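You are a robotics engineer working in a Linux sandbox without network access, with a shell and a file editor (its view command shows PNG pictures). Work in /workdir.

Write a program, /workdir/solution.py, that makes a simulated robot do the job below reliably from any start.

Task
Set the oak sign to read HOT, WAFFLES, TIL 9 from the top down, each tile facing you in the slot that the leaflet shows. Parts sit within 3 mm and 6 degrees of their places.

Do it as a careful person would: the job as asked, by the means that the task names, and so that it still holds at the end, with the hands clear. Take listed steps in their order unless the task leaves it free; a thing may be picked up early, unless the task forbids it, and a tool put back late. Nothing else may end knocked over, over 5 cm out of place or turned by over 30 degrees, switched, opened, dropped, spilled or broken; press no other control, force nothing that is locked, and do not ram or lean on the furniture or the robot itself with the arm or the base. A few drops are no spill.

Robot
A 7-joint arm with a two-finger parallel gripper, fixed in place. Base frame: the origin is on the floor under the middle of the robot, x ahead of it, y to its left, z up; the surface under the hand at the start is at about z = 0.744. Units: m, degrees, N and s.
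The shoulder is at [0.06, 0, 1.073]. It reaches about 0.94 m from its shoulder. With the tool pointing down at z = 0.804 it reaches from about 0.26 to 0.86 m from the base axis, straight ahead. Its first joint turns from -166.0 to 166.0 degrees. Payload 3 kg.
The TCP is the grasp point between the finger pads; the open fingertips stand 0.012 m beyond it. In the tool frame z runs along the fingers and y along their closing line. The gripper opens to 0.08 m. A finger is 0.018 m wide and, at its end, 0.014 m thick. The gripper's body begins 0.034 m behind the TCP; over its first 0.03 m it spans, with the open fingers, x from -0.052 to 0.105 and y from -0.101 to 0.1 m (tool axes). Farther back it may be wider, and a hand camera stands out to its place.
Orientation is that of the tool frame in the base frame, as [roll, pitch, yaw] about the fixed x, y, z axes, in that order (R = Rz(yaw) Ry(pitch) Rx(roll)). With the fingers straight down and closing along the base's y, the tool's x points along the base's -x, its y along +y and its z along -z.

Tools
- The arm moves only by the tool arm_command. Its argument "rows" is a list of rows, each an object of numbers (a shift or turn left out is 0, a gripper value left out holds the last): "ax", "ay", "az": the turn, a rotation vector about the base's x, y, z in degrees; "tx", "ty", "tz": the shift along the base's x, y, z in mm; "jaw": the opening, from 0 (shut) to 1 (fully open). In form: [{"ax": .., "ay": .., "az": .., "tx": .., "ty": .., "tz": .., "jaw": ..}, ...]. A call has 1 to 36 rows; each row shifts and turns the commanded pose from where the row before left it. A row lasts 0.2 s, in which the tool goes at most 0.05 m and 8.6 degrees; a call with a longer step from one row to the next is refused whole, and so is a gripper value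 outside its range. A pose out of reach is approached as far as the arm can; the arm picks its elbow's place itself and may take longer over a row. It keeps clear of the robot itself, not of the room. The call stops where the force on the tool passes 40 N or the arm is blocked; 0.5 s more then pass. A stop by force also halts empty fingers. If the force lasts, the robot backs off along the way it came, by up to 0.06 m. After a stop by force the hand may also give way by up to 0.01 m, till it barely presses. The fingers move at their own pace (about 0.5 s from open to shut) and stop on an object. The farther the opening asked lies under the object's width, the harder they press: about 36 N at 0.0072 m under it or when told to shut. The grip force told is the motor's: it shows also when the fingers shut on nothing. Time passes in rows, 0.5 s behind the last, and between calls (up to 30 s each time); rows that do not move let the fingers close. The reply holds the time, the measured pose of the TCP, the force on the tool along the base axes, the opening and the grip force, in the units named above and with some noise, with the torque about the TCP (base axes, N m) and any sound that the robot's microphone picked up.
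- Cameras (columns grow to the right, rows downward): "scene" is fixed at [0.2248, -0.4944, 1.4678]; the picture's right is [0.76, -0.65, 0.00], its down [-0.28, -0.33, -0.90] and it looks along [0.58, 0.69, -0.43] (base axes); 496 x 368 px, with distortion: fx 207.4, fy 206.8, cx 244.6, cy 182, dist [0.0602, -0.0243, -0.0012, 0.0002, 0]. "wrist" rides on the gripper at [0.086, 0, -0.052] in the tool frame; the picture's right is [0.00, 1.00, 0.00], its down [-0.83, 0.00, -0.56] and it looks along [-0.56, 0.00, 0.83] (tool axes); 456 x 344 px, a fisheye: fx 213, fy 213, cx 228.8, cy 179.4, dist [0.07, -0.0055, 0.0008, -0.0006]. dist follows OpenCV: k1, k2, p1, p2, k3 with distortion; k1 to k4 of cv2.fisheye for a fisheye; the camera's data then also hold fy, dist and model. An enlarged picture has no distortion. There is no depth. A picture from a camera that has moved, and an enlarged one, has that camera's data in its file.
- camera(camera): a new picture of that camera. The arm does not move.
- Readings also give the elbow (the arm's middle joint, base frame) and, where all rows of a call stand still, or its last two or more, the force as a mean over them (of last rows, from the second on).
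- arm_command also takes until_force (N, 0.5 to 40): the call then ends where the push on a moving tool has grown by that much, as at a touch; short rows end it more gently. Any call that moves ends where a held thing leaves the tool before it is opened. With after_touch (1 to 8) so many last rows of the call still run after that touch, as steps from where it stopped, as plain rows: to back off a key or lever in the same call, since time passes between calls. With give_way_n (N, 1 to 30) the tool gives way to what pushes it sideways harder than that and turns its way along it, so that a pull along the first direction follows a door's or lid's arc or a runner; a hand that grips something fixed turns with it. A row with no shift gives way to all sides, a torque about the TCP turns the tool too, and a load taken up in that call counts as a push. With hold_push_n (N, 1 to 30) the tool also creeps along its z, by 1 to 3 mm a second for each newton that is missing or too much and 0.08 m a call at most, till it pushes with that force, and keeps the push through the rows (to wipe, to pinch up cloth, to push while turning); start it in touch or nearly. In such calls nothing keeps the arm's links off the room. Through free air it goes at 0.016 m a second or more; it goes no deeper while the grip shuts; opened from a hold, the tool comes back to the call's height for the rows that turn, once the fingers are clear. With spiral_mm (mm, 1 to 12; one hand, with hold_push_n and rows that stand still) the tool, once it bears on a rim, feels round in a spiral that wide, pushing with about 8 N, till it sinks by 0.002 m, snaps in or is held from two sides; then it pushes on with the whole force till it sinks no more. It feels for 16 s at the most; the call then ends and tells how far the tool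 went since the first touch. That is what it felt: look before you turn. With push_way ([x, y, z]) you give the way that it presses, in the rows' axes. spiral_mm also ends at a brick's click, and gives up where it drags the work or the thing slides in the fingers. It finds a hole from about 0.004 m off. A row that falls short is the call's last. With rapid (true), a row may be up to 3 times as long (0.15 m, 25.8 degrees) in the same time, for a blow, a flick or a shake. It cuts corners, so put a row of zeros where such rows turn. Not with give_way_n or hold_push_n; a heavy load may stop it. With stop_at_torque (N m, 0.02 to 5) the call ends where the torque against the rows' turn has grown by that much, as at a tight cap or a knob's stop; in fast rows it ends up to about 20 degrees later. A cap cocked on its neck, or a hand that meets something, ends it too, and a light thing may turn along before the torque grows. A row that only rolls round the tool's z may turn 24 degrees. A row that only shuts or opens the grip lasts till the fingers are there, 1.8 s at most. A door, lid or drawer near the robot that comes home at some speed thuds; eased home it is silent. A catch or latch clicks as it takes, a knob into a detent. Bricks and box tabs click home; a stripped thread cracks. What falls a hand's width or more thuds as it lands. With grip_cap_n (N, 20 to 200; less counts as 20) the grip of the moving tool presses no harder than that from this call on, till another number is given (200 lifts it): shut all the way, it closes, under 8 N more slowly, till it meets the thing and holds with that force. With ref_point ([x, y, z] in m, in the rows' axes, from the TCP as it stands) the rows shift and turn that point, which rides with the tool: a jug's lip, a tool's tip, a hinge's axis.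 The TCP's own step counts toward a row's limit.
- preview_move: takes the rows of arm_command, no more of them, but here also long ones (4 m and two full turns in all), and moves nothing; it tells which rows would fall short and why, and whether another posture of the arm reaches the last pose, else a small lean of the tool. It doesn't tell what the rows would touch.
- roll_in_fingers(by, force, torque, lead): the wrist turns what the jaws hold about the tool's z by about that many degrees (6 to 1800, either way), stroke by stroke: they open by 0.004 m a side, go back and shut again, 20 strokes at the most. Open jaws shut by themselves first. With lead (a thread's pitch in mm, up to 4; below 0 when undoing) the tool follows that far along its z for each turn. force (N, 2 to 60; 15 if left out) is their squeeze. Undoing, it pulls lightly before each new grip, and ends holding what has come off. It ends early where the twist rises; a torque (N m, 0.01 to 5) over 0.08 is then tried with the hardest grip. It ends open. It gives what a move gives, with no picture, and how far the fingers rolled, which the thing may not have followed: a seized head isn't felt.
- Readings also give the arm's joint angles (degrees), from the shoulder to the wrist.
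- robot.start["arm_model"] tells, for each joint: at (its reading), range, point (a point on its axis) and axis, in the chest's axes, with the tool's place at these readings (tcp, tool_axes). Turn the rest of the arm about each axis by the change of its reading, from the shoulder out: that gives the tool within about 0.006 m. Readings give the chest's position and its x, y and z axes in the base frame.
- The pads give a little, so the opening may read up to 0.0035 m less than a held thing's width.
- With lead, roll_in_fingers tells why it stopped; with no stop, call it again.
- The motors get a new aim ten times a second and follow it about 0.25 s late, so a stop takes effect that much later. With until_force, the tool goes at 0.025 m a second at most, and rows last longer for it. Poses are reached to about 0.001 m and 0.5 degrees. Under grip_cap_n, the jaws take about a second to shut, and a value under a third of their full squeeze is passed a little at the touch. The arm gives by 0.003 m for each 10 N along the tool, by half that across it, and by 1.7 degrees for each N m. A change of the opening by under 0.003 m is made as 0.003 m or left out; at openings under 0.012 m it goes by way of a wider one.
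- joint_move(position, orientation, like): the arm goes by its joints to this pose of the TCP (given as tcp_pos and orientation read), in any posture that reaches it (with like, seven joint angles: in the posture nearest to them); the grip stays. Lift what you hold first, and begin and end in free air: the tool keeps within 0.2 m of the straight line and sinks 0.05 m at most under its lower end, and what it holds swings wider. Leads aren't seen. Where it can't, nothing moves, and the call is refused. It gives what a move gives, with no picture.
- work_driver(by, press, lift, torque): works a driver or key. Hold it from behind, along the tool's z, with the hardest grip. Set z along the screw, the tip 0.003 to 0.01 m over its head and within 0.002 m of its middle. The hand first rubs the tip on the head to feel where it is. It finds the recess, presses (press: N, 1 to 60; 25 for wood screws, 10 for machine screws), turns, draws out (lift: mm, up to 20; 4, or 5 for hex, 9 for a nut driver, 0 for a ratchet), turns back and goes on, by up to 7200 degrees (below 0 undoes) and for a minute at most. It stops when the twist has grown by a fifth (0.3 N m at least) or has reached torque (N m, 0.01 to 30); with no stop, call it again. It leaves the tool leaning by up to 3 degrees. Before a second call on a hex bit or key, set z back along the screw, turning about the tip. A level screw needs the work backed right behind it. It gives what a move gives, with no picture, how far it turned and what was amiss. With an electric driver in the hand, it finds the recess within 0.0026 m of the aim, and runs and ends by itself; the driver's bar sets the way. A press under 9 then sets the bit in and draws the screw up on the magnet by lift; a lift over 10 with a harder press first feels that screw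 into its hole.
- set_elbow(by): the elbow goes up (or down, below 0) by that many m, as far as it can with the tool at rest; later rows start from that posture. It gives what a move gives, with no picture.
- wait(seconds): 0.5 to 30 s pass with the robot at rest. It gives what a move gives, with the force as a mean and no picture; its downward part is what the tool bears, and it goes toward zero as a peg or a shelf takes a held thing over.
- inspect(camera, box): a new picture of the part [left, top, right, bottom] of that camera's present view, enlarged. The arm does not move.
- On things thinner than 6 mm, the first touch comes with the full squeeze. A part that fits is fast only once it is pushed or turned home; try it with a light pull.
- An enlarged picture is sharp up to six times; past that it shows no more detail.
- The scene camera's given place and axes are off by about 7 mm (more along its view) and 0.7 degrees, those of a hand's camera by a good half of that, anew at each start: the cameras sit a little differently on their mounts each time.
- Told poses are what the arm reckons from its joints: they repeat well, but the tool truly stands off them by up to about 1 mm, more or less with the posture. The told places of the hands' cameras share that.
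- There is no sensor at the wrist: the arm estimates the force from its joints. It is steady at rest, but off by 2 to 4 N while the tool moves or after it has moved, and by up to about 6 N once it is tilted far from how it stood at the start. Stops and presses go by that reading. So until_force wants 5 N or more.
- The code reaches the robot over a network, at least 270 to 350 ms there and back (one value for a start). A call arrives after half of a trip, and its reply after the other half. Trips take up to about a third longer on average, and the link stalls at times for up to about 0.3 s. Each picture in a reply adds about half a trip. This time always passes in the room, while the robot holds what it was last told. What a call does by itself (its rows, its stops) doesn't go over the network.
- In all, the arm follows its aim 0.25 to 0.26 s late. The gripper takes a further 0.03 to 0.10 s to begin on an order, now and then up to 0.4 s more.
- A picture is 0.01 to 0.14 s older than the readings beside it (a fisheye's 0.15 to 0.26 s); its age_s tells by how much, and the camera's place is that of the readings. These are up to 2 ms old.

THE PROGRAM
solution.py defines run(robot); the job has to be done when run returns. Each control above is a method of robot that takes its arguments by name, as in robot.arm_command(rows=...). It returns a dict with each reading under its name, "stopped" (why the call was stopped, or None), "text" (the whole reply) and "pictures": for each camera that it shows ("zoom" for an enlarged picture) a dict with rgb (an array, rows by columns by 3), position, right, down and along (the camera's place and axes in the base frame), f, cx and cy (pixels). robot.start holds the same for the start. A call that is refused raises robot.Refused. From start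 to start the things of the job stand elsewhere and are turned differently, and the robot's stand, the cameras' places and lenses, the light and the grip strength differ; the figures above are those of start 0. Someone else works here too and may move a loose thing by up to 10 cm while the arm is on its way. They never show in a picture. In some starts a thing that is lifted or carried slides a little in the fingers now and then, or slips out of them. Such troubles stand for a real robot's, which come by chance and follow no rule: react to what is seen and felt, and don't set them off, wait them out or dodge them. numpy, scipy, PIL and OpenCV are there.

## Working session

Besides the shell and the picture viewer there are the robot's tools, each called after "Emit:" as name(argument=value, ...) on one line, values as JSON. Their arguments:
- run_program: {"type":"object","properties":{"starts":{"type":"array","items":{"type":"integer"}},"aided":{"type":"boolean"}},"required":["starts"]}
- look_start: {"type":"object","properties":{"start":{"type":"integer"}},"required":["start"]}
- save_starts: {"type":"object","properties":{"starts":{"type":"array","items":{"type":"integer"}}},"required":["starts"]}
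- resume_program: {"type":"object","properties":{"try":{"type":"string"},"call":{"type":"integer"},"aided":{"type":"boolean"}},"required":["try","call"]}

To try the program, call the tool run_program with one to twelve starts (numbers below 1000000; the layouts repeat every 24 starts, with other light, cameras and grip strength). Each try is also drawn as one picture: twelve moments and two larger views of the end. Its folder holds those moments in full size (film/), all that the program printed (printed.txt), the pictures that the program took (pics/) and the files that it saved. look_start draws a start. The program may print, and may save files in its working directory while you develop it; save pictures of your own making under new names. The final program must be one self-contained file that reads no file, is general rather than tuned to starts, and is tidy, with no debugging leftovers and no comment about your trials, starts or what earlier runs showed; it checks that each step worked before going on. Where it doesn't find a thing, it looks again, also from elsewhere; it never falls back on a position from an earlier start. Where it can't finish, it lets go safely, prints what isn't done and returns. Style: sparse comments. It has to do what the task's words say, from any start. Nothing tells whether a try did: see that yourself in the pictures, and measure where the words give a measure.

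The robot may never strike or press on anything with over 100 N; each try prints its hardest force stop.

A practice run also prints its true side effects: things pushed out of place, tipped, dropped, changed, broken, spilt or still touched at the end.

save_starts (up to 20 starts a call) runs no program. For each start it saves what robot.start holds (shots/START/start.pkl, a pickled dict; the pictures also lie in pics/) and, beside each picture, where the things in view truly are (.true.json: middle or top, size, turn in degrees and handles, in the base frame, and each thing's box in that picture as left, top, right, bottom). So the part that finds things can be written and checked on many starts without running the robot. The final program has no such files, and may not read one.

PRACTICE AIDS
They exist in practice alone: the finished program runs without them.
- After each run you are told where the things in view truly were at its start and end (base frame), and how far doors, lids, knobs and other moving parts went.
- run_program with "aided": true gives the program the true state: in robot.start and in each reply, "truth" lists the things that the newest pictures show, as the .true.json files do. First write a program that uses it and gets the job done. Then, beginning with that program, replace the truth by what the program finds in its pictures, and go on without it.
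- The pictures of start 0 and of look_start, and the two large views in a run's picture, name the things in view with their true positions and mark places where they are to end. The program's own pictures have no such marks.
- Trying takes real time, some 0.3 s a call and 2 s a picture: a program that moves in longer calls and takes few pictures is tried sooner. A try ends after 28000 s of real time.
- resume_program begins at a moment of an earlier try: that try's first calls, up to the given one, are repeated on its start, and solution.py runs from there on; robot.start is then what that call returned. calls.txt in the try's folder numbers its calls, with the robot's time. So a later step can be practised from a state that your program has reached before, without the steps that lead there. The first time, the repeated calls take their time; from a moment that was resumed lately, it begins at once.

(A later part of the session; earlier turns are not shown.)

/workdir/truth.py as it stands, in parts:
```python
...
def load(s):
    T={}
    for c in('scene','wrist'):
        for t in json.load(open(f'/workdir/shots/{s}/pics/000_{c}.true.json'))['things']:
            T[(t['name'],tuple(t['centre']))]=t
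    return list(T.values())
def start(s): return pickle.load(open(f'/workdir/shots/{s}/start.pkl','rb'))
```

View /workdir/pics/a.png

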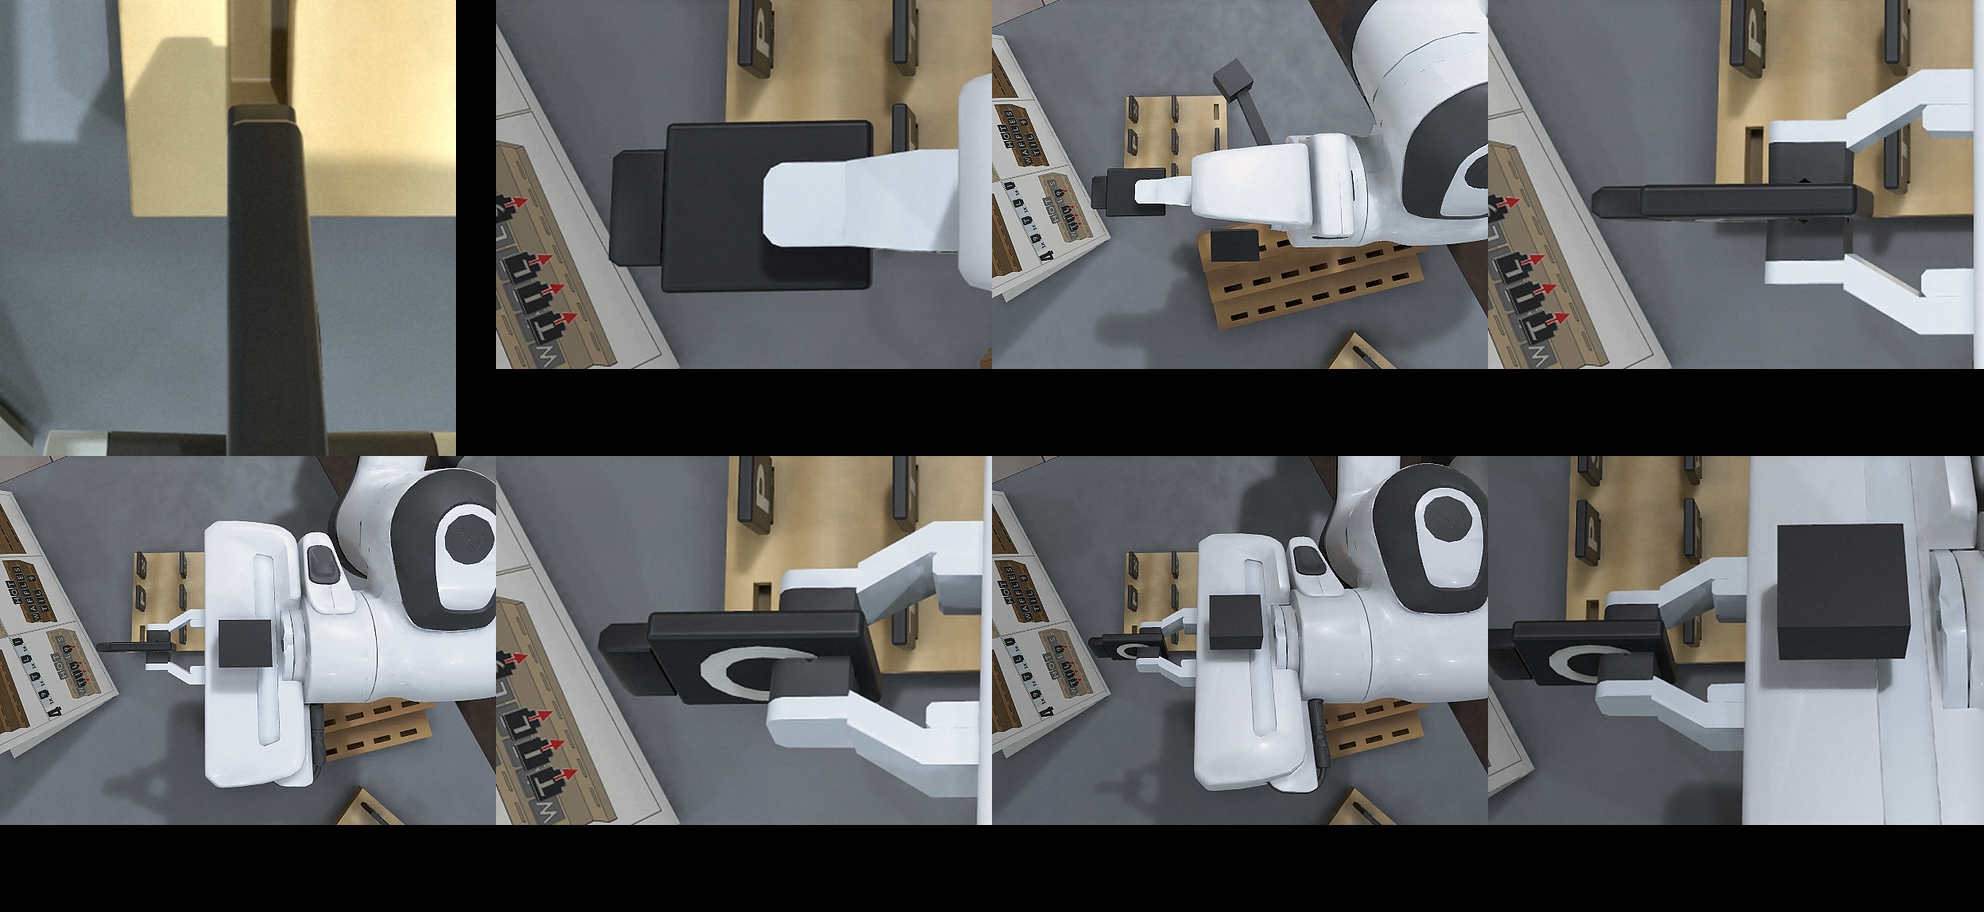

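```bash
cd /workdir; cat > exp_base.py <<'E'
import numpy as np, json, pickle, time
from scipy.spatial.transform import Rotation as Ro
np.set_printoptions(precision=2,suppress=True,linewidth=200)
def rot(ax,a): return Ro.from_euler(ax,a,degrees=True).as_matrix()
def down(yaw): return rot('z',yaw)@np.diag([1.,-1,-1])
class X:
    def __init__(s,robot):
        s.robot=robot; s.r=robot.start; s.log=[]; s.sync(); s.f=open('out.txt','w')
    def pr(s,*a): print(*a,file=s.f,flush=True)
    def sync(s): s.p=np.array(s.r['tcp_pos']); s.R=rot('xyz',s.r['orientation'])
    def show(s,tag):
        r=s.r; e=Ro.from_matrix(rot('xyz',r['orientation'])@s.R.T).as_rotvec(degrees=True)
        s.pr(tag,r['time_s'],(r['stopped'] or '')[:30],(np.array(r['tcp_pos'])-s.p)*1000,e,np.round(r['joint angles']).astype(int),r['ft_force'],r['wrist_torque'][2],r['width'],r['grasp_force'])
    def go(s,p=None,R=None,jaw=None,step=.04,tag='go',still=0,**kw):
        p=s.p if p is None else np.array(p,float); R=s.R if R is None else R
        d=p-s.p; w=Ro.from_matrix(R@s.R.T).as_rotvec(degrees=True)
        n=int(max(1,np.ceil(np.linalg.norm(d)/step),np.ceil(np.linalg.norm(w)/8)))
        row=dict(zip(('tx','ty','tz','ax','ay','az'),map(float,np.r_[d*1000,w]/n)))
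        if jaw is not None: row['jaw']=jaw
        s.r=s.robot.arm_command(rows=[row]*n+[{'tx':0}]*still,**kw); s.p,s.R=p,R; s.log.append(('go',s.r)); s.show(tag)
        if s.r['stopped']: s.p=np.array(s.r['tcp_pos'])
    def zoom(s,box,cam='wrist',tag='zoom'): s.log.append((tag,s.robot.inspect(camera=cam,box=box)))
    def done(s): pickle.dump(s.log,open('log.pkl','wb'))
E
cp exp_base.py solution.py; cat >> solution.py <<'E'
def run(robot):
    x=X(robot); T=robot.start['truth']; st=T[0]; c=np.array(st['centre']); c[2]=st['foot_top_z'][0]; Y=st['yaw']; S=rot('z',Y)
    az=np.degrees(np.arctan2(c[1],c[0]-.06))
    x.go(x.p*[1,1,0]+[0,0,1.12]); x.go(c+[0,0,.38],down(az+180))
    for yaw,tx,ty,h in((180,0,0,.3),(130,15,0,.22),(90,0,20,.22),(90,0,-10,.2),(180,-20,0,.22),(230,0,25,.24),(270,0,0,.17),(270,20,-15,.24),(330,0,0,.24)):
        R=down(az+yaw)@rot('xy',[tx,ty]); x.go(c+[0,0,h]+R[:,0]*[.04,.04,0],R,still=2); x.zoom([90,90,366,298],tag='cal')
    x.go(c+[0,0,.25],down(az+200))
    x.pr(x.r['elbow']); x.r=robot.set_elbow(by=.2); x.show('elbow'); x.pr(x.r['elbow'])
    q=list(x.r['joint angles']); q[0]=az; q[2]=0; q[4]=0
    try:
        x.r=robot.joint_move(position=list(x.p),orientation=list(Ro.from_matrix(x.R).as_euler('xyz',degrees=True)),like=q); x.show('jm'); x.pr(x.r['text'])
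    except robot.Refused as e: x.pr(e)
    for i in range(3): x.go(tag='still')
    for d in ([.3,0,0],[.3,0,0],[.3,0,0],[-.5,0,0],[0,.5,0],[0,.5,0],[0,-1,0],[0,0,-5],[0,0,-5],[0,0,-30],[0,0,0],[0,0,-5]): x.go(x.p+np.array(d)/1000,tag=str(d))
    sg=1 if (S[:,0]@(c-[.06,0,0]))<0 else -1
    yaw=Y if abs((az+180-Y+45+180)%360-180)<100 else Y+180
    R=down(yaw)
    x.go(c+S@[0,.06,.2],R,jaw=0); x.go(c+S@[0,.06,.122]); x.go(c+S@[0,.06,.110],step=.0005,until_force=5,tag='tip',still=0); x.pr(x.p[2]-c[2]); x.go(x.p+[0,0,.03])
    x.go(c+S@[0,-.005,.13]); x.go(c+S@[0,.125,.13]); x.go(c+S@[0,.125,.076]);x.go(c+S@[0,.125,.060],step=.0005,until_force=5,tag='body'); x.pr(x.p[2]-c[2]); x.go(x.p+[0,0,.1])
    g=c+S@[sg*.13,.05,.092]
    x.go(g+[0,0,.06],jaw=.9); x.go(g); x.go(jaw=0)
    for i in range(5): x.go(x.p-S[:,0]*sg*.016,step=.004,tag='push',still=2)
    x.pr([t for t in robot.camera(camera='scene')['truth'] if 'stand' in t['name']])
    for i in range(1): x.go(x.p+S[:,0]*sg*.016,step=.002,tag='pull',until_force=10)
    for i in range(1): x.go(x.p+S[:,0]*sg*.01,step=.002,tag='pull',until_force=16)
    for i in range(3): x.go(x.p+S[:,1]*.01,step=.002,tag='side',still=2)
    x.go(jaw=1); x.go(x.p+[0,0,.15])
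    x.done()
E
```

```text
(no output)
```

Emit:
run_program(starts=[13,1,5], aided=true)

```text
start 13: the program ran to its end; ended at 104 s after 63 calls; force stops 0; side effects: none; picture: runs/008_start13/film.png
truly, at the start (base frame, m): oak sign stand middle [0.522, 0.325, 0.798], turned -105.0 degrees; letter a tile middle [0.261, 0.635, 0.782], turned -12.0 degrees; letter e tile middle [0.315, 0.623, 0.782], turned -12.0 degrees; letter f tile middle [0.37, 0.611, 0.782], turned -12.0 degrees; letter f tile middle [0.246, 0.566, 0.782], turned -12.0 degrees; letter h tile middle [0.3, 0.555, 0.782], turned -12.0 degrees; letter i tile middle [0.355, 0.543, 0.782], turned -12.0 degrees; letter l tile middle [0.231, 0.498, 0.782], turned -12.0 degrees; letter l tile middle [0.286, 0.486, 0.782], turned -12.0 degrees; letter o tile middle [0.727, 0.196, 0.782], turned -58.0 degrees; letter s tile middle [0.788, 0.101, 0.782], turned -58.0 degrees; letter t tile middle [0.668, 0.158, 0.782], turned -58.0 degrees; letter t tile middle [0.699, 0.111, 0.782], turned -58.0 degrees; letter w tile middle [0.729, 0.064, 0.782], turned -58.0 degrees; number nine tile middle [0.639, 0.073, 0.782], turned -58.0 degrees; letter m tile middle [0.34, 0.474, 0.782], turned -12.0 degrees
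truly, at the end (base frame, m): oak sign stand middle [0.547, 0.363, 0.798], turned -100.0 degrees; letter a tile middle [0.261, 0.635, 0.782], turned -12.0 degrees; letter e tile middle [0.315, 0.623, 0.782], turned -12.0 degrees; letter f tile middle [0.37, 0.611, 0.782], turned -12.0 degrees; letter f tile middle [0.246, 0.566, 0.782], turned -12.0 degrees; letter h tile middle [0.3, 0.555, 0.782], turned -12.0 degrees; letter i tile middle [0.355, 0.543, 0.782], turned -12.0 degrees; letter l tile middle [0.231, 0.498, 0.782], turned -12.0 degrees; letter l tile middle [0.286, 0.486, 0.782], turned -12.0 degrees; letter o tile middle [0.727, 0.196, 0.782], turned -58.0 degrees; letter s tile middle [0.788, 0.101, 0.782], turned -58.0 degrees; letter t tile middle [0.668, 0.158, 0.782], turned -58.0 degrees; letter t tile middle [0.699, 0.111, 0.782], turned -58.0 degrees; letter w tile middle [0.729, 0.064, 0.782], turned -58.0 degrees; number nine tile middle [0.639, 0.073, 0.782], turned -58.0 degrees; number six tile middle [0.609, 0.121, 0.782], turned -58.0 degrees

start 1: the program ran to its end; ended at 101 s after 63 calls; force stops 4, the hardest at 40 N; side effects: none; picture: runs/008_start1/film.png
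truly, at the start (base frame, m): oak sign stand middle [0.494, -0.316, 0.8], turned 178.0 degrees; letter a tile middle [0.808, -0.077, 0.783], turned -121.0 degrees; letter e tile middle [0.779, -0.125, 0.783], turned -121.0 degrees; letter f tile middle [0.75, -0.173, 0.783], turned -121.0 degrees; letter f tile middle [0.748, -0.041, 0.783], turned -121.0 degrees; letter h tile middle [0.719, -0.089, 0.783], turned -121.0 degrees; letter i tile middle [0.69, -0.137, 0.783], turned -121.0 degrees; letter l tile middle [0.688, -0.005, 0.783], turned -121.0 degrees; letter l tile middle [0.659, -0.053, 0.783], turned -121.0 degrees; letter o tile middle [0.395, -0.563, 0.783], turned -134.0 degrees; letter s tile middle [0.317, -0.643, 0.783], turned -134.0 degrees; letter t tile middle [0.345, -0.514, 0.783], turned -134.0 degrees; letter t tile middle [0.306, -0.554, 0.783], turned -134.0 degrees; letter w tile middle [0.267, -0.594, 0.783], turned -134.0 degrees; number nine tile middle [0.256, -0.505, 0.783], turned -134.0 degrees; number six tile middle [0.295, -0.465, 0.783], turned -134.0 degrees
truly, at the end (base frame, m): oak sign stand middle [0.522, -0.332, 0.8], turned -178.0 degrees; letter a tile middle [0.808, -0.077, 0.783], turned -121.0 degrees; letter e tile middle [0.779, -0.125, 0.783], turned -121.0 degrees; letter f tile middle [0.75, -0.173, 0.783], turned -121.0 degrees; letter f tile middle [0.748, -0.041, 0.783], turned -121.0 degrees; letter h tile middle [0.719, -0.089, 0.783], turned -121.0 degrees; letter i tile middle [0.69, -0.137, 0.783], turned -121.0 degrees; letter l tile middle [0.688, -0.005, 0.783], turned -121.0 degrees; letter l tile middle [0.659, -0.053, 0.783], turned -121.0 degrees; letter o tile middle [0.395, -0.563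, 0.783], turned -134.0 degrees; letter s tile middle [0.317, -0.643, 0.783], turned -134.0 degrees; letter t tile middle [0.345, -0.514, 0.783], turned -134.0 degrees; letter t tile middle [0.306, -0.554, 0.783], turned -134.0 degrees; letter w tile middle [0.267, -0.594, 0.783], turned -134.0 degrees; number nine tile middle [0.256, -0.505, 0.783], turned -134.0 degrees; number six tile middle [0.295, -0.465, 0.783], turned -134.0 degrees

start 5: the program ran to its end; ended at 104 s after 63 calls; force stops 1, the hardest at 50 N; side effects: none; picture: runs/008_start5/film.png
truly, at the start (base frame, m): oak sign stand middle [0.409, 0.336, 0.791], turned 73.0 degrees; letter a tile middle [0.276, 0.827, 0.774], turned -32.0 degrees; letter e tile middle [0.324, 0.797, 0.774], turned -32.0 degrees; letter f tile middle [0.371, 0.768, 0.774], turned -32.0 degrees; letter f tile middle [0.239, 0.768, 0.774], turned -32.0 degrees; letter h tile middle [0.287, 0.738, 0.774], turned -32.0 degrees; letter i tile middle [0.334, 0.708, 0.774], turned -32.0 degrees; letter l tile middle [0.202, 0.709, 0.774], turned -32.0 degrees; letter l tile middle [0.249, 0.679, 0.774], turned -32.0 degrees; letter o tile middle [0.636, 0.293, 0.774], turned -21.0 degrees; letter s tile middle [0.741, 0.253, 0.774], turned -21.0 degrees; letter t tile middle [0.611, 0.227, 0.774], turned -21.0 degrees; letter t tile middle [0.663, 0.207, 0.774], turned -21.0 degrees; letter w tile middle [0.716, 0.187, 0.774], turned -21.0 degrees; number nine tile middle [0.638, 0.142, 0.774], turned -21.0 degrees; number six tile middle [0.586, 0.162, 0.774], turned -21.0 degrees
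truly, at the end (base frame, m): oak sign stand middle [0.402, 0.37, 0.791], turned 68.0 degrees; letter a tile middle [0.276, 0.827, 0.774], turned -32.0 degrees; letter e tile middle [0.324, 0.797, 0.774], turned -32.0 degrees; letter f tile middle [0.371, 0.768, 0.774], turned -32.0 degrees; letter f tile middle [0.239, 0.768, 0.774], turned -32.0 degrees; letter h tile middle [0.287, 0.738, 0.774], turned -32.0 degrees; letter i tile middle [0.334, 0.708, 0.774], turned -32.0 degrees; letter l tile middle [0.202, 0.709, 0.774], turned -32.0 degrees; letter l tile middle [0.249, 0.679, 0.774], turned -32.0 degrees; letter o tile middle [0.636, 0.293, 0.774], turned -21.0 degrees; letter s tile middle [0.741, 0.253, 0.774], turned -21.0 degrees; letter t tile middle [0.611, 0.227, 0.774], turned -21.0 degrees; letter t tile middle [0.663, 0.207, 0.774], turned -21.0 degrees; letter w tile middle [0.716, 0.187, 0.774], turned -21.0 degrees; number nine tile middle [0.638, 0.142, 0.774], turned -21.0 degrees; number six tile middle [0.586, 0.162, 0.774], turned -21.0 degrees
```

```bash
cd /workdir; ls runs; cat runs/*8_start13/out.txt; tail -28 runs/*9_start1/out.txt | grep -v '^go'
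```

```text
002_start1
004_start9
005_start9
006_start9
007_start9
008_start1
008_start13
008_start5
go 0.9  [ 0.   0.3 -0.4] [0. 0. 0.] [ 72 -19 -10 131  -4  67  64] [0.2, -0.7, 0.6] 0.17 0.0801 0.1
go 3.9  [0.1 0.8 0.3] [-0.06  0.08  0.08] [ 62   1 -27 109   1  70   0] [0.7, -0.3, -0.3] 0.16 0.0801 0.0
go 6.5  [ 0.42  0.11 -0.3 ] [-0.06  0.08 -0.02] [ 61  -2 -25 125  -1  57   1] [0.0, -0.6, -0.4] 0.07 0.0801 0.2
go 9.7  [0.66 0.63 0.  ] [-0.    0.    0.08] [ 69  14 -29 117  -2  63  56] [0.2, 0.5, 0.9] 0.21 0.0801 0.0
go 12.9  [ 0.43 -0.14  0.3 ] [ 0.   -0.   -0.12] [ 61  13 -28 121  33  54  68] [-0.1, -1.0, -0.9] 0.11 0.0801 0.1
go 15.4  [0.56 0.58 0.2 ] [ 0.14 -0.02 -0.11] [ 73  15 -33 122  -2  47  98] [-0.2, -0.2, -0.5] 0.16 0.0801 0.1
go 19.6  [0.92 0.81 0.8 ] [ 0.06 -0.08 -0.02] [ 52   6 -22 128  29  52 -24] [0.3, -1.5, -1.4] 0.09 0.0801 0.0
go 23.0  [0.88 0.72 0.9 ] [-0.   -0.    0.08] [ 61  15 -25 112 -13  72 -43] [0.3, 0.1, -0.8] 0.08 0.0801 0.0
go 26.0  [0.69 0.42 0.4 ] [0.02 0.14 0.08] [ 46  16 -16 123   6  42 -99] [-0.1, -1.0, -1.6] 0.13 0.0801 0.0
go 28.6  [ 0.47  0.6  -0.1 ] [-0.06  0.08 -0.1 ] [  40    4  -10  133   36   29 -122] [0.0, -1.1, -2.7] 0.18 0.0801 0.1
go 32.2  [0.66 0.83 0.7 ] [-0.02  0.2  -0.12] [  44   14  -11  113    3   53 -154] [0.6, -2.4, -1.6] 0.09 0.0801 0.1
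go 36.9  [1.7 1.  0.7] [ 0.14  0.02 -0.32] [ 52   8 -18 120   3  52 -22] [-0.2, 0.4, -0.2] 0.1 0.0801 0.1
[0.1551, 0.0821, 1.374]
elbow 38.1  [1.9 0.9 0.5] [ 0.11  0.16 -0.12] [ 52   8 -18 120   3  52 -22] [-1.4, -0.1, -0.8] 0.14 0.0801 0.0
[0.1551, 0.0821, 1.374]
jm 39.8  [ 0.8 -0.2  0.2] [ 0.06  0.08 -0.12] [ 35   8   0 120   0  52 -20] [-0.6, 0.9, -0.6] 0.0 0.0801 0.0
time_s: 39.8
tcp_pos: [0.5228, 0.3248, 0.9962]
orientation: [179.9, 0.0, -125.0]
ft_force: [-0.6, 0.9, -0.6]
wrist_torque: [-0.24, -0.15, 0.0]
width: 0.0801
grasp_force: 0.0
joint angles: [34.9, 7.7, 0.2, 120.4, 0.2, 51.9, -20.0]
elbow: [0.162, 0.071, 1.375]
chest position: [-0.0001, -0.0, 1.0729]
chest axes: [[1.0, 0.0, 0.0], [0.0, 1.0, 0.0], [0.0, 0.0, 1.0]]
still 40.9  [ 0.7 -0.1  0.1] [ 0.11  0.16 -0.12] [ 35   8   0 120   0  52 -20] [-0.7, 0.8, -0.6] 0.0 0.0801 0.1
still 41.9  [ 0.6 -0.1  0.1] [ 0.11  0.16 -0.12] [ 35   8   0 120   0  52 -20] [-0.8, 1.0, -0.6] 0.01 0.0801 0.1
still 42.9  [ 0.6 -0.1  0.1] [ 0.11  0.16 -0.12] [ 35   8   0 120   0  52 -20] [-0.8, 0.9, -0.5] 0.01 0.0801 0.0
[0.3, 0, 0] 44.0  [ 0.3 -0.1  0.1] [ 0.11  0.16 -0.12] [ 35   8   0 120   0  52 -20] [-0.7, 0.9, -0.5] 0.0 0.0801 0.2
[0.3, 0, 0] 45.0  [ 0.  -0.1  0.1] [ 0.11  0.16 -0.12] [ 35   8   0 120   0  52 -20] [-0.7, 1.0, -0.6] 0.0 0.0801 0.1
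[0.3, 0, 0] 46.1  [-0.3 -0.1  0.1] [ 0.11  0.16 -0.12] [ 35   8   0 120   0  52 -20] [-0.7, 0.9, -0.6] 0.01 0.0801 0.1
[-0.5, 0, 0] 47.2  [ 0.2 -0.1  0.1] [ 0.11  0.16 -0.12] [ 35   8   0 120   0  52 -20] [-0.7, 1.1, -0.7] 0.0 0.0801 0.1
[0, 0.5, 0] 48.2  [0.2 0.3 0.1] [ 0.11  0.16 -0.12] [ 35   8   0 120   0  52 -20] [-1.1, 0.2, -0.3] -0.02 0.0801 0.1
[0, 0.5, 0] 49.3  [ 0.2 -0.2  0.1] [ 0.11  0.16 -0.12] [ 35   8   0 120   0  52 -20] [-1.2, 0.2, -0.3] -0.02 0.0801 0.0
[0, -1, 0] 50.3  [ 0.1 -0.1  0.2] [ 0.11  0.16 -0.12] [ 35   8   0 120   0  52 -20] [-0.9, 1.0, -0.7] 0.04 0.0801 0.0
[0, 0, -5] 51.4  [ 0.2 -0.1  0.3] [ 0.11  0.16 -0.12] [ 35   8   0 121   0  51 -20] [-0.4, -0.9, 0.7] 0.04 0.0801 0.0
[0, 0, -5] 52.4  [ 0.2  0.  -0.3] [ 0.11  0.16 -0.12] [ 35   9   0 121   0  51 -20] [-1.1, -1.8, -0.2] 0.08 0.0801 0.0
[0, 0, -30] 53.5  [0.4 0.4 0.2] [ 0.11  0.16 -0.12] [ 35  11   0 122   0  47 -20] [0.2, -0.4, -0.6] 0.1 0.0801 0.1
[0, 0, 0] 54.5  [0.3 0.3 0.2] [ 0.11  0.16 -0.12] [ 35  11   0 122   0  47 -20] [0.1, -0.6, -0.6] 0.09 0.0801 0.1
[0, 0, -5] 55.6  [0.5 0.  0.1] [ 0.11  0.16 -0.12] [ 35  12   0 122   0  46 -20] [-0.1, -1.1, 1.0] 0.15 0.0801 0.1
go 57.1  [-0.36  0.03 -0.5 ] [-0.03 -0.1   0.2 ] [ 30  18   1 114  -1  48 -44] [-1.7, -1.9, -0.3] 0.08 0.0 14.0
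go 58.3  [0.54 0.03 0.1 ] [-0.05 -0.19 -0.1 ] [ 29  26   2 115  -1  39 -43] [0.0, -1.3, 0.8] 0.1 0.0 13.4
tip 62.6 stopped in row 17: the force o [-0.16  0.23  6.7 ] [-0.03 -0.1   0.  ] [ 29  26   2 115  -1  38 -43] [0.4, -2.3, 0.7] 0.1 0.0 13.8
0.11670000000000003
go 63.7  [ 0.1 -0.1 -0.1] [-0.05 -0.19 -0.1 ] [ 29  23   2 115  -1  42 -43] [-0.6, -2.2, -1.2] 0.03 0.0 13.4
go 64.9  [ 0.33 -0.09 -0.8 ] [-0.1  -0.39 -0.1 ] [ 32  19   3 125  -2  36 -38] [1.3, -1.9, 0.3] 0.18 0.0 13.4
go 66.6  [ 0.86 -0.25 -0.2 ] [-0. -0.  0.] [ 25  32   2 104  -1  45 -48] [-1.3, -1.4, -0.9] 0.17 0.0 13.2
go 67.9  [ 0.56  0.15 -0.1 ] [-0.05 -0.19 -0.1 ] [ 25  37   2 103  -2  39 -47] [0.3, -0.7, -0.7] 0.21 0.0 13.4
body 71.9 stopped in row 16: the force o [ 0.26 -0.15 10.3 ] [-0.03 -0.1   0.  ] [ 25  38   2 103  -2  39 -47] [-0.2, -0.5, 0.8] 0.13 0.0 13.6
0.07030000000000003
go 73.3  [-0.2  0.1 -0.4] [-0.05 -0.19 -0.  ] [ 24  28   3 104  -2  49 -47] [-0.5, -1.5, -1.7] 0.15 0.0 13.8
go 75.0  [-0.85 -0.19 -0.6 ] [ 0.04 -0.22 -0.  ] [ 19  10   2 135  -1  35 -53] [0.6, -0.8, -0.7] 0.09 0.0723 0.2
go 76.2  [-0.05 -0.59 -1.1 ] [-0.22 -0.04  0.  ] [ 19  18   2 135  -2  27 -52] [-0.4, -0.8, 0.9] 0.1 0.0723 0.0
go 78.0  [-0.05 -0.79 -0.4 ] [-0.1   0.03  0.1 ] [ 19  18   2 135  -2  27 -53] [-2.4, -3.2, 0.2] 0.06 0.0499 22.2
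push 80.0  [-1.19 -3.44 -0.9 ] [-0.19  0.05  0.1 ] [ 20  19   2 133  -2  28 -51] [-4.0, -10.0, -1.6] 0.42 0.0499 21.7
push 82.1  [-1.33 -2.6  -1.1 ] [-0.19  0.05  0.1 ] [ 21  20   3 131  -2  29 -50] [-2.2, -10.5, -2.5] 0.28 0.0499 21.6
push 84.1  [-1.47 -3.85 -1.5 ] [-0.29  0.08  0.1 ] [ 22  21   3 129  -2  30 -48] [-1.6, -9.8, -1.3] 0.49 0.0499 22.3
push 86.2  [-1.51 -2.71 -2.  ] [-0.19  0.05  0.2 ] [ 23  23   3 127  -3  30 -47] [-1.8, -10.2, -1.4] 0.45 0.0499 22.2
push 88.2  [-1.56 -2.96 -2.  ] [-0.29  0.08  0.2 ] [ 24  24   3 125  -3  32 -45] [-1.2, -10.1, -0.4] 0.56 0.0499 21.7
[{'name': 'oak sign stand', 'centre': [0.535, 0.381, 0.798], 'size': [0.336, 0.15, 0.104], 'yaw': -105.0, 'tilt': 0, 'foot_top_z': [0.746, 0.85]}]
pull 90.9 stopped in row 6: the force on [ 0.49  9.79 -1.8 ] [-0.1   0.03 -0.1 ] [ 24  23   4 126  -3  31 -45] [-3.1, -4.1, 0.8] 0.23 0.0499 21.6
pull 92.9  [1.39 4.36 1.2 ] [ 0.1  -0.03 -0.1 ] [ 23  23   4 126  -3  31 -46] [2.2, 7.7, -0.1] 0.1 0.0499 22.0
side 95.4  [-2.47  3.95  1.5 ] [-0.05  0.22  1.1 ] [ 23  23   4 125  -3  32 -48] [-10.9, 3.1, 1.2] 0.68 0.0499 21.4
side 97.8  [-2.23  3.34  0.7 ] [-0.14  0.24  1.5 ] [ 22  24   4 124  -3  32 -49] [-11.8, 0.3, 0.5] 0.85 0.0504 22.6
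side 100.3  [-2.79  3.22  0.3 ] [-0.12  0.34  1.6 ] [ 22  25   4 122  -3  33 -50] [-10.8, -0.7, -0.8] 0.76 0.0512 21.7
go 102.4  [-3.29  3.62  0.2 ] [-0.29  0.07  2.4 ] [ 22  25   4 122  -3  33 -50] [-0.9, -1.6, -1.4] 0.13 0.0798 0.1
go 104.0  [1.31 1.52 1.3 ] [0.12 0.07 0.1 ] [ 20  10   5 119  -1  51 -50] [-1.1, 0.1, -0.9] 0.15 0.0798 0.1tail: cannot open 'runs/*9_start1/out.txt' for reading: No such file or directory
```

```bash
cd /workdir; tail -15 runs/008_start1/out.txt; echo; grep -B1 -A1 stopped runs/008_start5/out.txt; python - <<'E'
import pickle
for s in (1,5):
  for t,r in pickle.load(open(f'runs/008_start{s}/log.pkl','rb')):
    if r['stopped'] and 'as was asked' not in r['stopped']: print(s,r['stopped'])
E
```

```text
go 75.4  [ 0.07  0.03 -0.4 ] [ 0.1 -0.   0.1] [-56  13   5 143  -3  24 -46] [0.3, -0.2, -1.2] 0.06 0.0721 0.0
go 77.2  [-0.43  0.23  0.  ] [-0.  -0.1  0. ] [-56  13   5 143  -3  24 -46] [-0.9, -0.6, 3.7] 0.13 0.05 44.0
push 79.2  [-3.72  0.29 -0.2 ] [0.  0.1 0.1] [-55  14   5 141  -3  25 -45] [-10.7, -3.3, -1.3] 0.21 0.05 44.7
push 81.7 stopped in row 6: the force on [-3.71  0.95 -0.6 ] [-0.   0.  -0.1] [-54  15   6 139  -3  26 -43] [-1.0, 2.6, 4.4] -0.08 0.05 44.6
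push 83.7 stopped in row 6: the force on [-3.49 -0.64  0.1 ] [-0.   0.   0.1] [-53  16   6 138  -4  26 -42] [1.2, -3.2, -1.4] -0.24 0.05 43.8
push 85.2 stopped in row 4: the force on [-12.89   0.86   0.2 ] [0.  0.1 0. ] [-52  16   6 137  -4  27 -42] [0.1, -0.9, -0.3] 0.18 0.05 44.1
push 86.7 stopped in row 4: the force on [-12.09  -0.04   0.1 ] [0.01 0.2  0.1 ] [-52  17   6 136  -4  27 -41] [3.8, -1.8, -1.0] 0.09 0.05 44.0
[{'name': 'oak sign stand', 'centre': [0.536, -0.317, 0.8], 'size': [0.336, 0.15, 0.104], 'yaw': 178.0, 'tilt': 0, 'foot_top_z': [0.748, 0.852]}]
pull 88.8 stopped in row 4: the force on [12.99 -0.86  0.4 ] [0.  0.1 0.1] [-52  16   6 137  -4  27 -42] [-3.6, -0.7, 2.0] 0.21 0.05 44.1
pull 90.8  [4.99 0.35 0.  ] [-0.  -0.1 -0.1] [-52  16   5 138  -3  26 -42] [8.7, -3.5, -0.4] 0.0 0.05 44.3
side 93.3  [3.54 4.14 0.  ] [0.3  0.19 1.1 ] [-53  16   5 137  -3  27 -44] [3.8, 10.6, 4.2] 0.26 0.05 44.6
side 95.7  [ 2.89  4.44 -0.1 ] [0.5  0.29 2.8 ] [-54  17   6 135  -3  28 -47] [0.0, 12.9, 4.2] 1.47 0.05 43.9
side 98.2  [2.24 5.53 0.1 ] [0.9  0.29 3.  ] [-55  18   6 134  -3  29 -48] [0.8, 14.2, 4.1] 1.46 0.0502 43.9
go 99.4  [ 0.54 -0.07 -1.1 ] [-0.09  0.4   0.  ] [-54  18   4 134  -4  28 -45] [0.2, -0.8, -0.4] 0.07 0.0799 0.2
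go 101.0  [ 0.04 -0.17 -0.3 ] [-0.09  0.4   0.  ] [-54   1   4 130   0  49 -47] [-0.2, -1.2, -1.4] 0.0 0.0799 0.1

go 57.7  [ 0.08 -0.24  0.8 ] [-0.1   0.03  0.  ] [ 44   8   6 146  -2  27 -21] [0.1, 0.8, -0.8] 0.13 0.0 27.0
tip 62.1 stopped in row 18: the force o [-0.12 -0.24  5.3 ] [-0.07  0.12 -0.  ] [ 44   9   6 146  -2  26 -21] [0.2, -0.2, 0.4] 0.05 0.0 27.2
0.11529999999999996
--
go 67.3  [ 0.04  0.35 -0.1 ] [-0.1   0.03  0.  ] [ 48  14   9 149  -7  18 -10] [-0.6, 0.3, 1.1] 0.17 0.0 26.9
body 72.2 stopped in row 20: the force o [-0.26  0.15  8.4 ] [ 0.01 -0.32 -0.1 ] [ 49  15   8 149  -8  17  -8] [0.6, 2.2, -0.3] 0.15 0.0 26.6
0.06840000000000002
--
push 80.3  [-1.85 -2.8  -1.1 ] [-0.26  0.18 -0.7 ] [ 38   2   4 163   0  15 -30] [-3.5, -7.0, -3.6] -0.28 0.05 34.8
push 81.5 stopped in row 2: the force on [ -5.23 -16.6   -1.1 ] [-0.35  0.21 -0.6 ] [ 38   2   4 163  -1  16 -30] [2.0, -0.5, -1.6] -0.15 0.05 35.0
push 83.8  [-2.28 -2.9  -1.  ] [-0.26  0.19 -1.2 ] [ 39   3   4 161  -1  16 -28] [-8.4, -11.3, 5.8] -0.17 0.05 34.3
--
[{'name': 'oak sign stand', 'centre': [0.423, 0.382, 0.791], 'size': [0.336, 0.15, 0.104], 'yaw': 72.0, 'tilt': 0, 'foot_top_z': [0.739, 0.843]}]
pull 91.0 stopped in row 7: the force on [ 1.44  8.1  -1.2 ] [-0.07  0.13 -1.  ] [ 40   6   5 157  -2  17 -26] [-0.7, -2.1, 0.7] -0.13 0.05 34.5
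pull 92.9  [0.62 3.56 0.3 ] [ 0.13  0.07 -0.7 ] [ 39   5   5 158  -1  17 -27] [1.3, 5.3, -1.0] 0.11 0.05 35.2
1 stopped in row 6: the force on the tool passed its limit at 40 N (the readings are from after the stop); the commanded pose is now the measured one
1 stopped in row 6: the force on the tool passed its limit at 40 N (the readings are from after the stop); the commanded pose is now the measured one
1 stopped in row 4: the force on the tool passed its limit at 40 N (the readings are from after the stop); the commanded pose is now the measured one
1 stopped in row 4: the force on the tool passed its limit at 40 N (the readings are from after the stop); the commanded pose is now the measured one
5 stopped in row 2: the force on the tool passed its limit at 50 N (the readings are from after the stop); the commanded pose is now the measured one
```

```bash
mkdir -p /workdir/src; cd /workdir; cat > cal.py <<'E'
import pickle,numpy as np,cv2,sys
from scipy.spatial.transform import Rotation as Ro
from scipy.optimize import least_squares
from scipy.ndimage import map_coordinates,gaussian_filter
from PIL import Image
np.set_printoptions(precision=3,suppress=True,linewidth=200)
def proj(p,X,cal):
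    A=np.array([p['right'],p['down'],p['along']]); Y=((X-p['position'])@A.T-cal[:3])@Ro.from_rotvec(cal[3:6]).as_matrix()
    return Y[...,:2]/Y[...,2:]*p['f']*(1+cal[6])+[p['cx']+cal[7]*1000,p['cy']+cal[8]*1000]
def world(pose,X): return X@Ro.from_euler('z',pose[3]).as_matrix().T+pose[:3]
def edges(d):
    P=[];N=[]
    for c in np.array([[i*d[2],.038-r*d[3],.104-r*d[4]] for r in range(3) for i in range(-3,4)]):
        for s in(-1,1):
            for t in np.linspace(-.7,.7,5): P.append(c+[t*d[0],s*d[1],0]);N.append([0,s,0])
            for t in (-.3,.3): P.append(c+[s*d[0],t*d[1],0]);N.append([s,0,0])
    return np.array(P),np.array(N,float)
out={};ims=[]
for s in (13,1,5):
    L=pickle.load(open(f'runs/008_start{s}/log.pkl','rb'))
    V=[r['pictures']['zoom'] for t,r in L if t=='cal']; G=[L[i-1][1] for i,(t,r) in enumerate(L) if t=='cal']
    st=[t for t in [r for t,r in L if t=='cal'][0]['truth'] if 'stand' in t['name']][0]
    x=np.r_[st['centre'][:2],st['foot_top_z'][0],np.radians(st['yaw']),np.zeros(9),.0135,.004,.044,.05,.042]; x0=x.copy()
    for rng in(7,6,5,4,2.5,2):
        pose,cal,d=x[:4],x[4:13],x[13:]; P,N=edges(d); M=[]
        for p in V:
            g=gaussian_filter(p['rgb'][...,0].astype(float),.6)
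            u=proj(p,world(pose,P),cal); t=proj(p,world(pose,P+1e-4*np.cross(N,[0,0,1])),cal)-u; t/=np.linalg.norm(t,axis=1)[:,None]; n=np.c_[-t[:,1],t[:,0]]
            n*=np.sign(((proj(p,world(pose,P+1e-4*N),cal)-u)*n).sum(1))[:,None]
            ss=np.arange(-rng,rng+.01,.1); q=u[:,None]+ss[None,:,None]*n[:,None]
            sm=lambda q:map_coordinates(g,[q[...,1],q[...,0]],order=3,mode='nearest')
            Gr=sm(q+.5*n[:,None])-sm(q-.5*n[:,None]); k=Gr.argmax(1); ok=(Gr.max(1)>6)&(k>0)&(k<len(ss)-1)
            M.append((u+ss[k][:,None]*n,n,ok))
        def f2(x):
            pose,cal,d=x[:4],x[4:13],x[13:]; P,N=edges(d)
            return np.r_[np.concatenate([(((proj(p,world(pose,P),cal)-m)*n).sum(1))[ok] for p,(m,n,ok) in zip(V,M)]),cal[:3]/.004*.3,cal[3:6]/.007*.3,np.repeat((x[10:]-x0[10:])*(1e4 if rng>3 else 1),100)]
        R=least_squares(f2,x,loss='soft_l1',f_scale=rng/6,x_scale=.001); x=R.x
    Rt=[Ro.from_euler('xyz',g['orientation'],degrees=True).as_matrix() for g in G]
    mp=np.array([r.T@(p['position']-g['tcp_pos']) for r,p,g in zip(Rt,V,G)]); mA=np.mean([np.array([p['right'],p['down'],p['along']])@r for r,p in zip(Rt,V)],0)
    tp=mp.mean(0)+x[4:7]@mA; tA=Ro.from_rotvec(x[7:10]).as_matrix().T@mA
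    print(s,np.median(abs(R.fun)),'pose err',(x[:3]-x0[:3])*1000,np.degrees(x[3]-x0[3]),'cal',x[4:7]*1000,np.degrees(x[7:10]),x[10:13]*1000,x[13:]*1000,'\n  told',mp.mean(0)*1000,mp.std(0)*1000,mA[2],'true',tp*1000)
    out[s]=(V,tp,tA,x[10:13])
    ims.append(cv2.resize(np.median([p['rgb'] for p in V],0).astype(np.uint8)[270:400,30:430],None,fx=3.5,fy=3.5,interpolation=cv2.INTER_CUBIC))
    p=V[0]
    for sg in(-1,1):
      for X in ([.00875,.04,.0118],[.00875,.0495,.0118],[.00875,.0495,-.006],[.00875,.04,-.006],[-.00875,.04,-.006],[-.00875,.0495,-.006]):
        Y=tA@(np.array(X)*[1,sg,1]-tp); u=Y[:2]/Y[2]*p['f']*(1+x[10])+[p['cx']+x[11]*1000,p['cy']+x[12]*1000]
        cv2.circle(ims[-1],tuple(np.round((u-[30,270]+.5)*3.5-.5).astype(int)),2,(255,0,0),-1)
pickle.dump(out,open('cal.pkl','wb'))
Image.fromarray(np.vstack(ims[:2])).save('pics/a.png')
E
python cal.py
```

```text
13 0.0945133782447134 pose err [ 0.398 -0.488 -0.135] 0.16343689305526635 cal [ 0.447  4.747 -1.965] [-0.191  0.106 -0.087] [-0.163 -0.81  -0.255] [13.613  3.989 44.049 50.029 42.121] 
  told [ 86.251  -1.888 -51.428] [0.143 0.11  0.166] [-0.562  0.     0.827] true [ 83.43   -1.436 -55.721]
1 0.09667183370749852 pose err [-0.175  0.194 -0.991] -0.1146662447505735 cal [4.636 1.328 0.195] [-0.063 -0.261  0.021] [-1.207 -0.225 -0.308] [13.552  3.894 44.111 50.164 42.006] 
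  told [ 86.175  -1.946 -51.578] [0.113 0.181 0.13 ] [-0.562 -0.     0.827] true [ 84.964   2.689 -52.165]
5 0.10428574826548818 pose err [-0.095 -0.333 -1.048] -0.2706545913826042 cal [ 4.527 -0.078 -3.074] [-0.044  0.082  0.149] [-2.479  0.013 -1.068] [13.381  3.68  44.271 50.295 42.3  ] 
  told [ 86.293  -1.883 -51.421] [0.183 0.186 0.083] [-0.562  0.     0.827] true [ 88.09    2.644 -53.917]
```

View /workdir/pics/a.png

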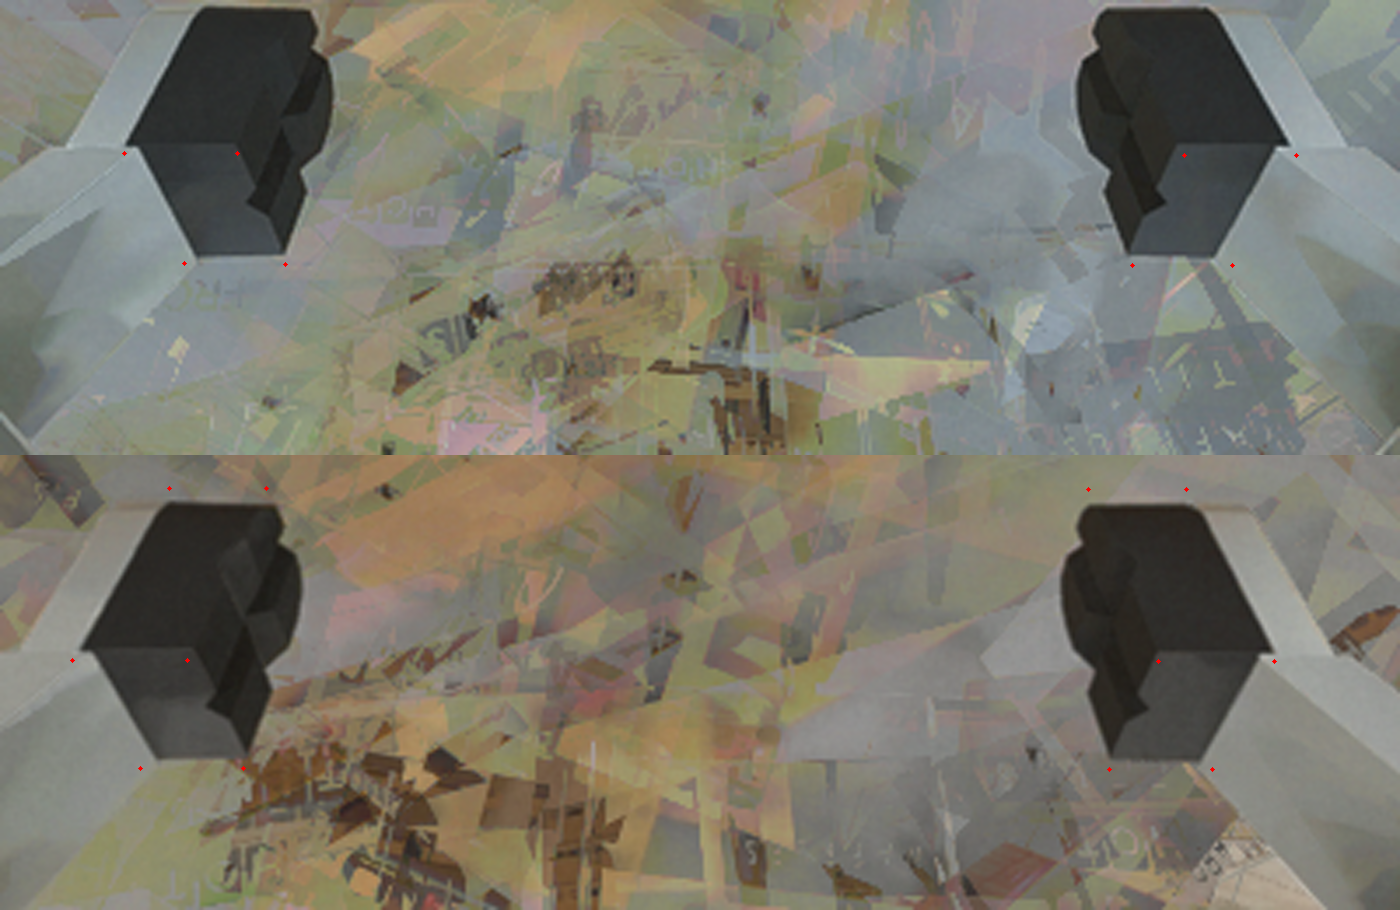

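```bash
cd /workdir; sed -i 's/np.zeros(9),.0135/np.zeros(7),-.0005,-.0005,.0135/; s/(1e4 if rng>3 else 1)/1e4/' cal.py; cat >> cal.py <<'E'
for s,(V,tp,tA,k) in out.items():
    g=np.median([p['rgb'] for p in V],0).mean(2); p=V[0]
    def val(X):
        Y=(X-tp)@tA.T; u=Y[:,:2]/Y[:,2:]*p['f']+[p['cx']-.5,p['cy']-.5]; return map_coordinates(g,[u[:,1],u[:,0]],order=3).mean()
    t=np.linspace(0,1,10)[:,None]; o=[]
    for a,b,n in(([.00875,.0425,.0092],[.00875,.046,.0092],[0,0,1]),([.00875,.0485,-.003],[.00875,.0485,.007],[0,1,0]),([.006,.0477,-.0052],[-.006,.0477,-.0052],[0,1,0]),([-.00875,.0415,-.0052],[-.00875,.046,-.0052],[0,0,-1])):
        for sg in(-1,1):
            ds=np.arange(-.002,.002,.00002); f=lambda d:val((np.array(a)*t+np.array(b)*(1-t)+d*np.array(n))*[1,sg,1])
            o.append(ds[np.argmax([f(d+.0002)-f(d-.0002) for d in ds])]*1000)
    print(s,np.array(o))
E
python cal.py
cp exp_base.py solution.py; cat >> solution.py <<'E'
def run(robot):
    x=X(robot); T=robot.start['truth']; st=T[0]; c=np.array(st['centre']); c[2]=st['foot_top_z'][0]
    sh=np.array([.06,0,0]); az=np.degrees(np.arctan2(c[1],c[0]-.06)); az0=np.degrees(np.arctan2(x.p[1],x.p[0]-.06))
    x.go(x.p*[1,1,0]+[0,0,1.16])
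    for da,r,spin in ((0,.5,180),(-25,.55,180),(25,.55,180),(0,.68,270),(0,.68,350)):
        x.go(sh+rot('z',az+da)@[r,0,1.14],down(az+da+spin),still=1)
        x.log.append(('wide',robot.camera(camera='wrist')))
        if da: x.log.append(('wide',robot.camera(camera='scene')))
    for t in T:
        if 'leaflet' in t['name']:
            p=x.log[-1][1]['pictures']['wrist']; d=np.array([p['right'],p['down'],p['along']])@(t['centre']-p['position']); th=np.arctan2(np.hypot(*d[:2]),d[2]); u=d[:2]/np.hypot(*d[:2])*th*213+[229,179]
            x.zoom([int(max(0,u[0]-100)),int(max(0,u[1]-90)),int(min(456,u[0]+100)),int(min(344,u[1]+60))])
    x.done()
E
```

```text
13 0.09617643467141317 pose err [ 0.387 -0.489 -0.089] 0.16709883575930568 cal [ 0.457  4.746 -1.833] [-0.159  0.165 -0.084] [-0.  -0.5 -0.5] [13.507  3.998 44.001 49.998 42.002] 
  told [ 86.251  -1.888 -51.428] [0.143 0.11  0.166] [-0.562  0.     0.827] true [ 83.357  -1.425 -55.612]
1 0.09965346390176763 pose err [-0.175  0.326 -0.642] -0.1021114740510853 cal [4.667 1.639 0.198] [ 0.002 -0.318  0.005] [-0.  -0.5 -0.5] [13.501  3.982 44.001 50.004 41.998] 
  told [ 86.175  -1.946 -51.578] [0.113 0.181 0.13 ] [-0.562 -0.     0.827] true [ 84.705   2.72  -52.337]
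5 0.19964199064644705 pose err [ 0.12  -0.396 -0.442] -0.24266874465148716 cal [ 4.326  0.514 -3.09 ] [-0.12   0.03   0.134] [-0.  -0.5 -0.5] [13.491  3.927 44.005 50.    42.002] 
  told [ 86.293  -1.883 -51.421] [0.183 0.186 0.083] [-0.562  0.     0.827] true [ 87.609   2.444 -54.264]
13 [ 0.7   0.92  1.22  0.82  0.98  0.38 -0.08 -0.16]
1 [0.5  0.54 0.64 1.2  0.72 1.12 0.18 0.16]
5 [-0.44 -0.18  0.84  1.12  1.84  1.68  1.06  0.8 ]
```

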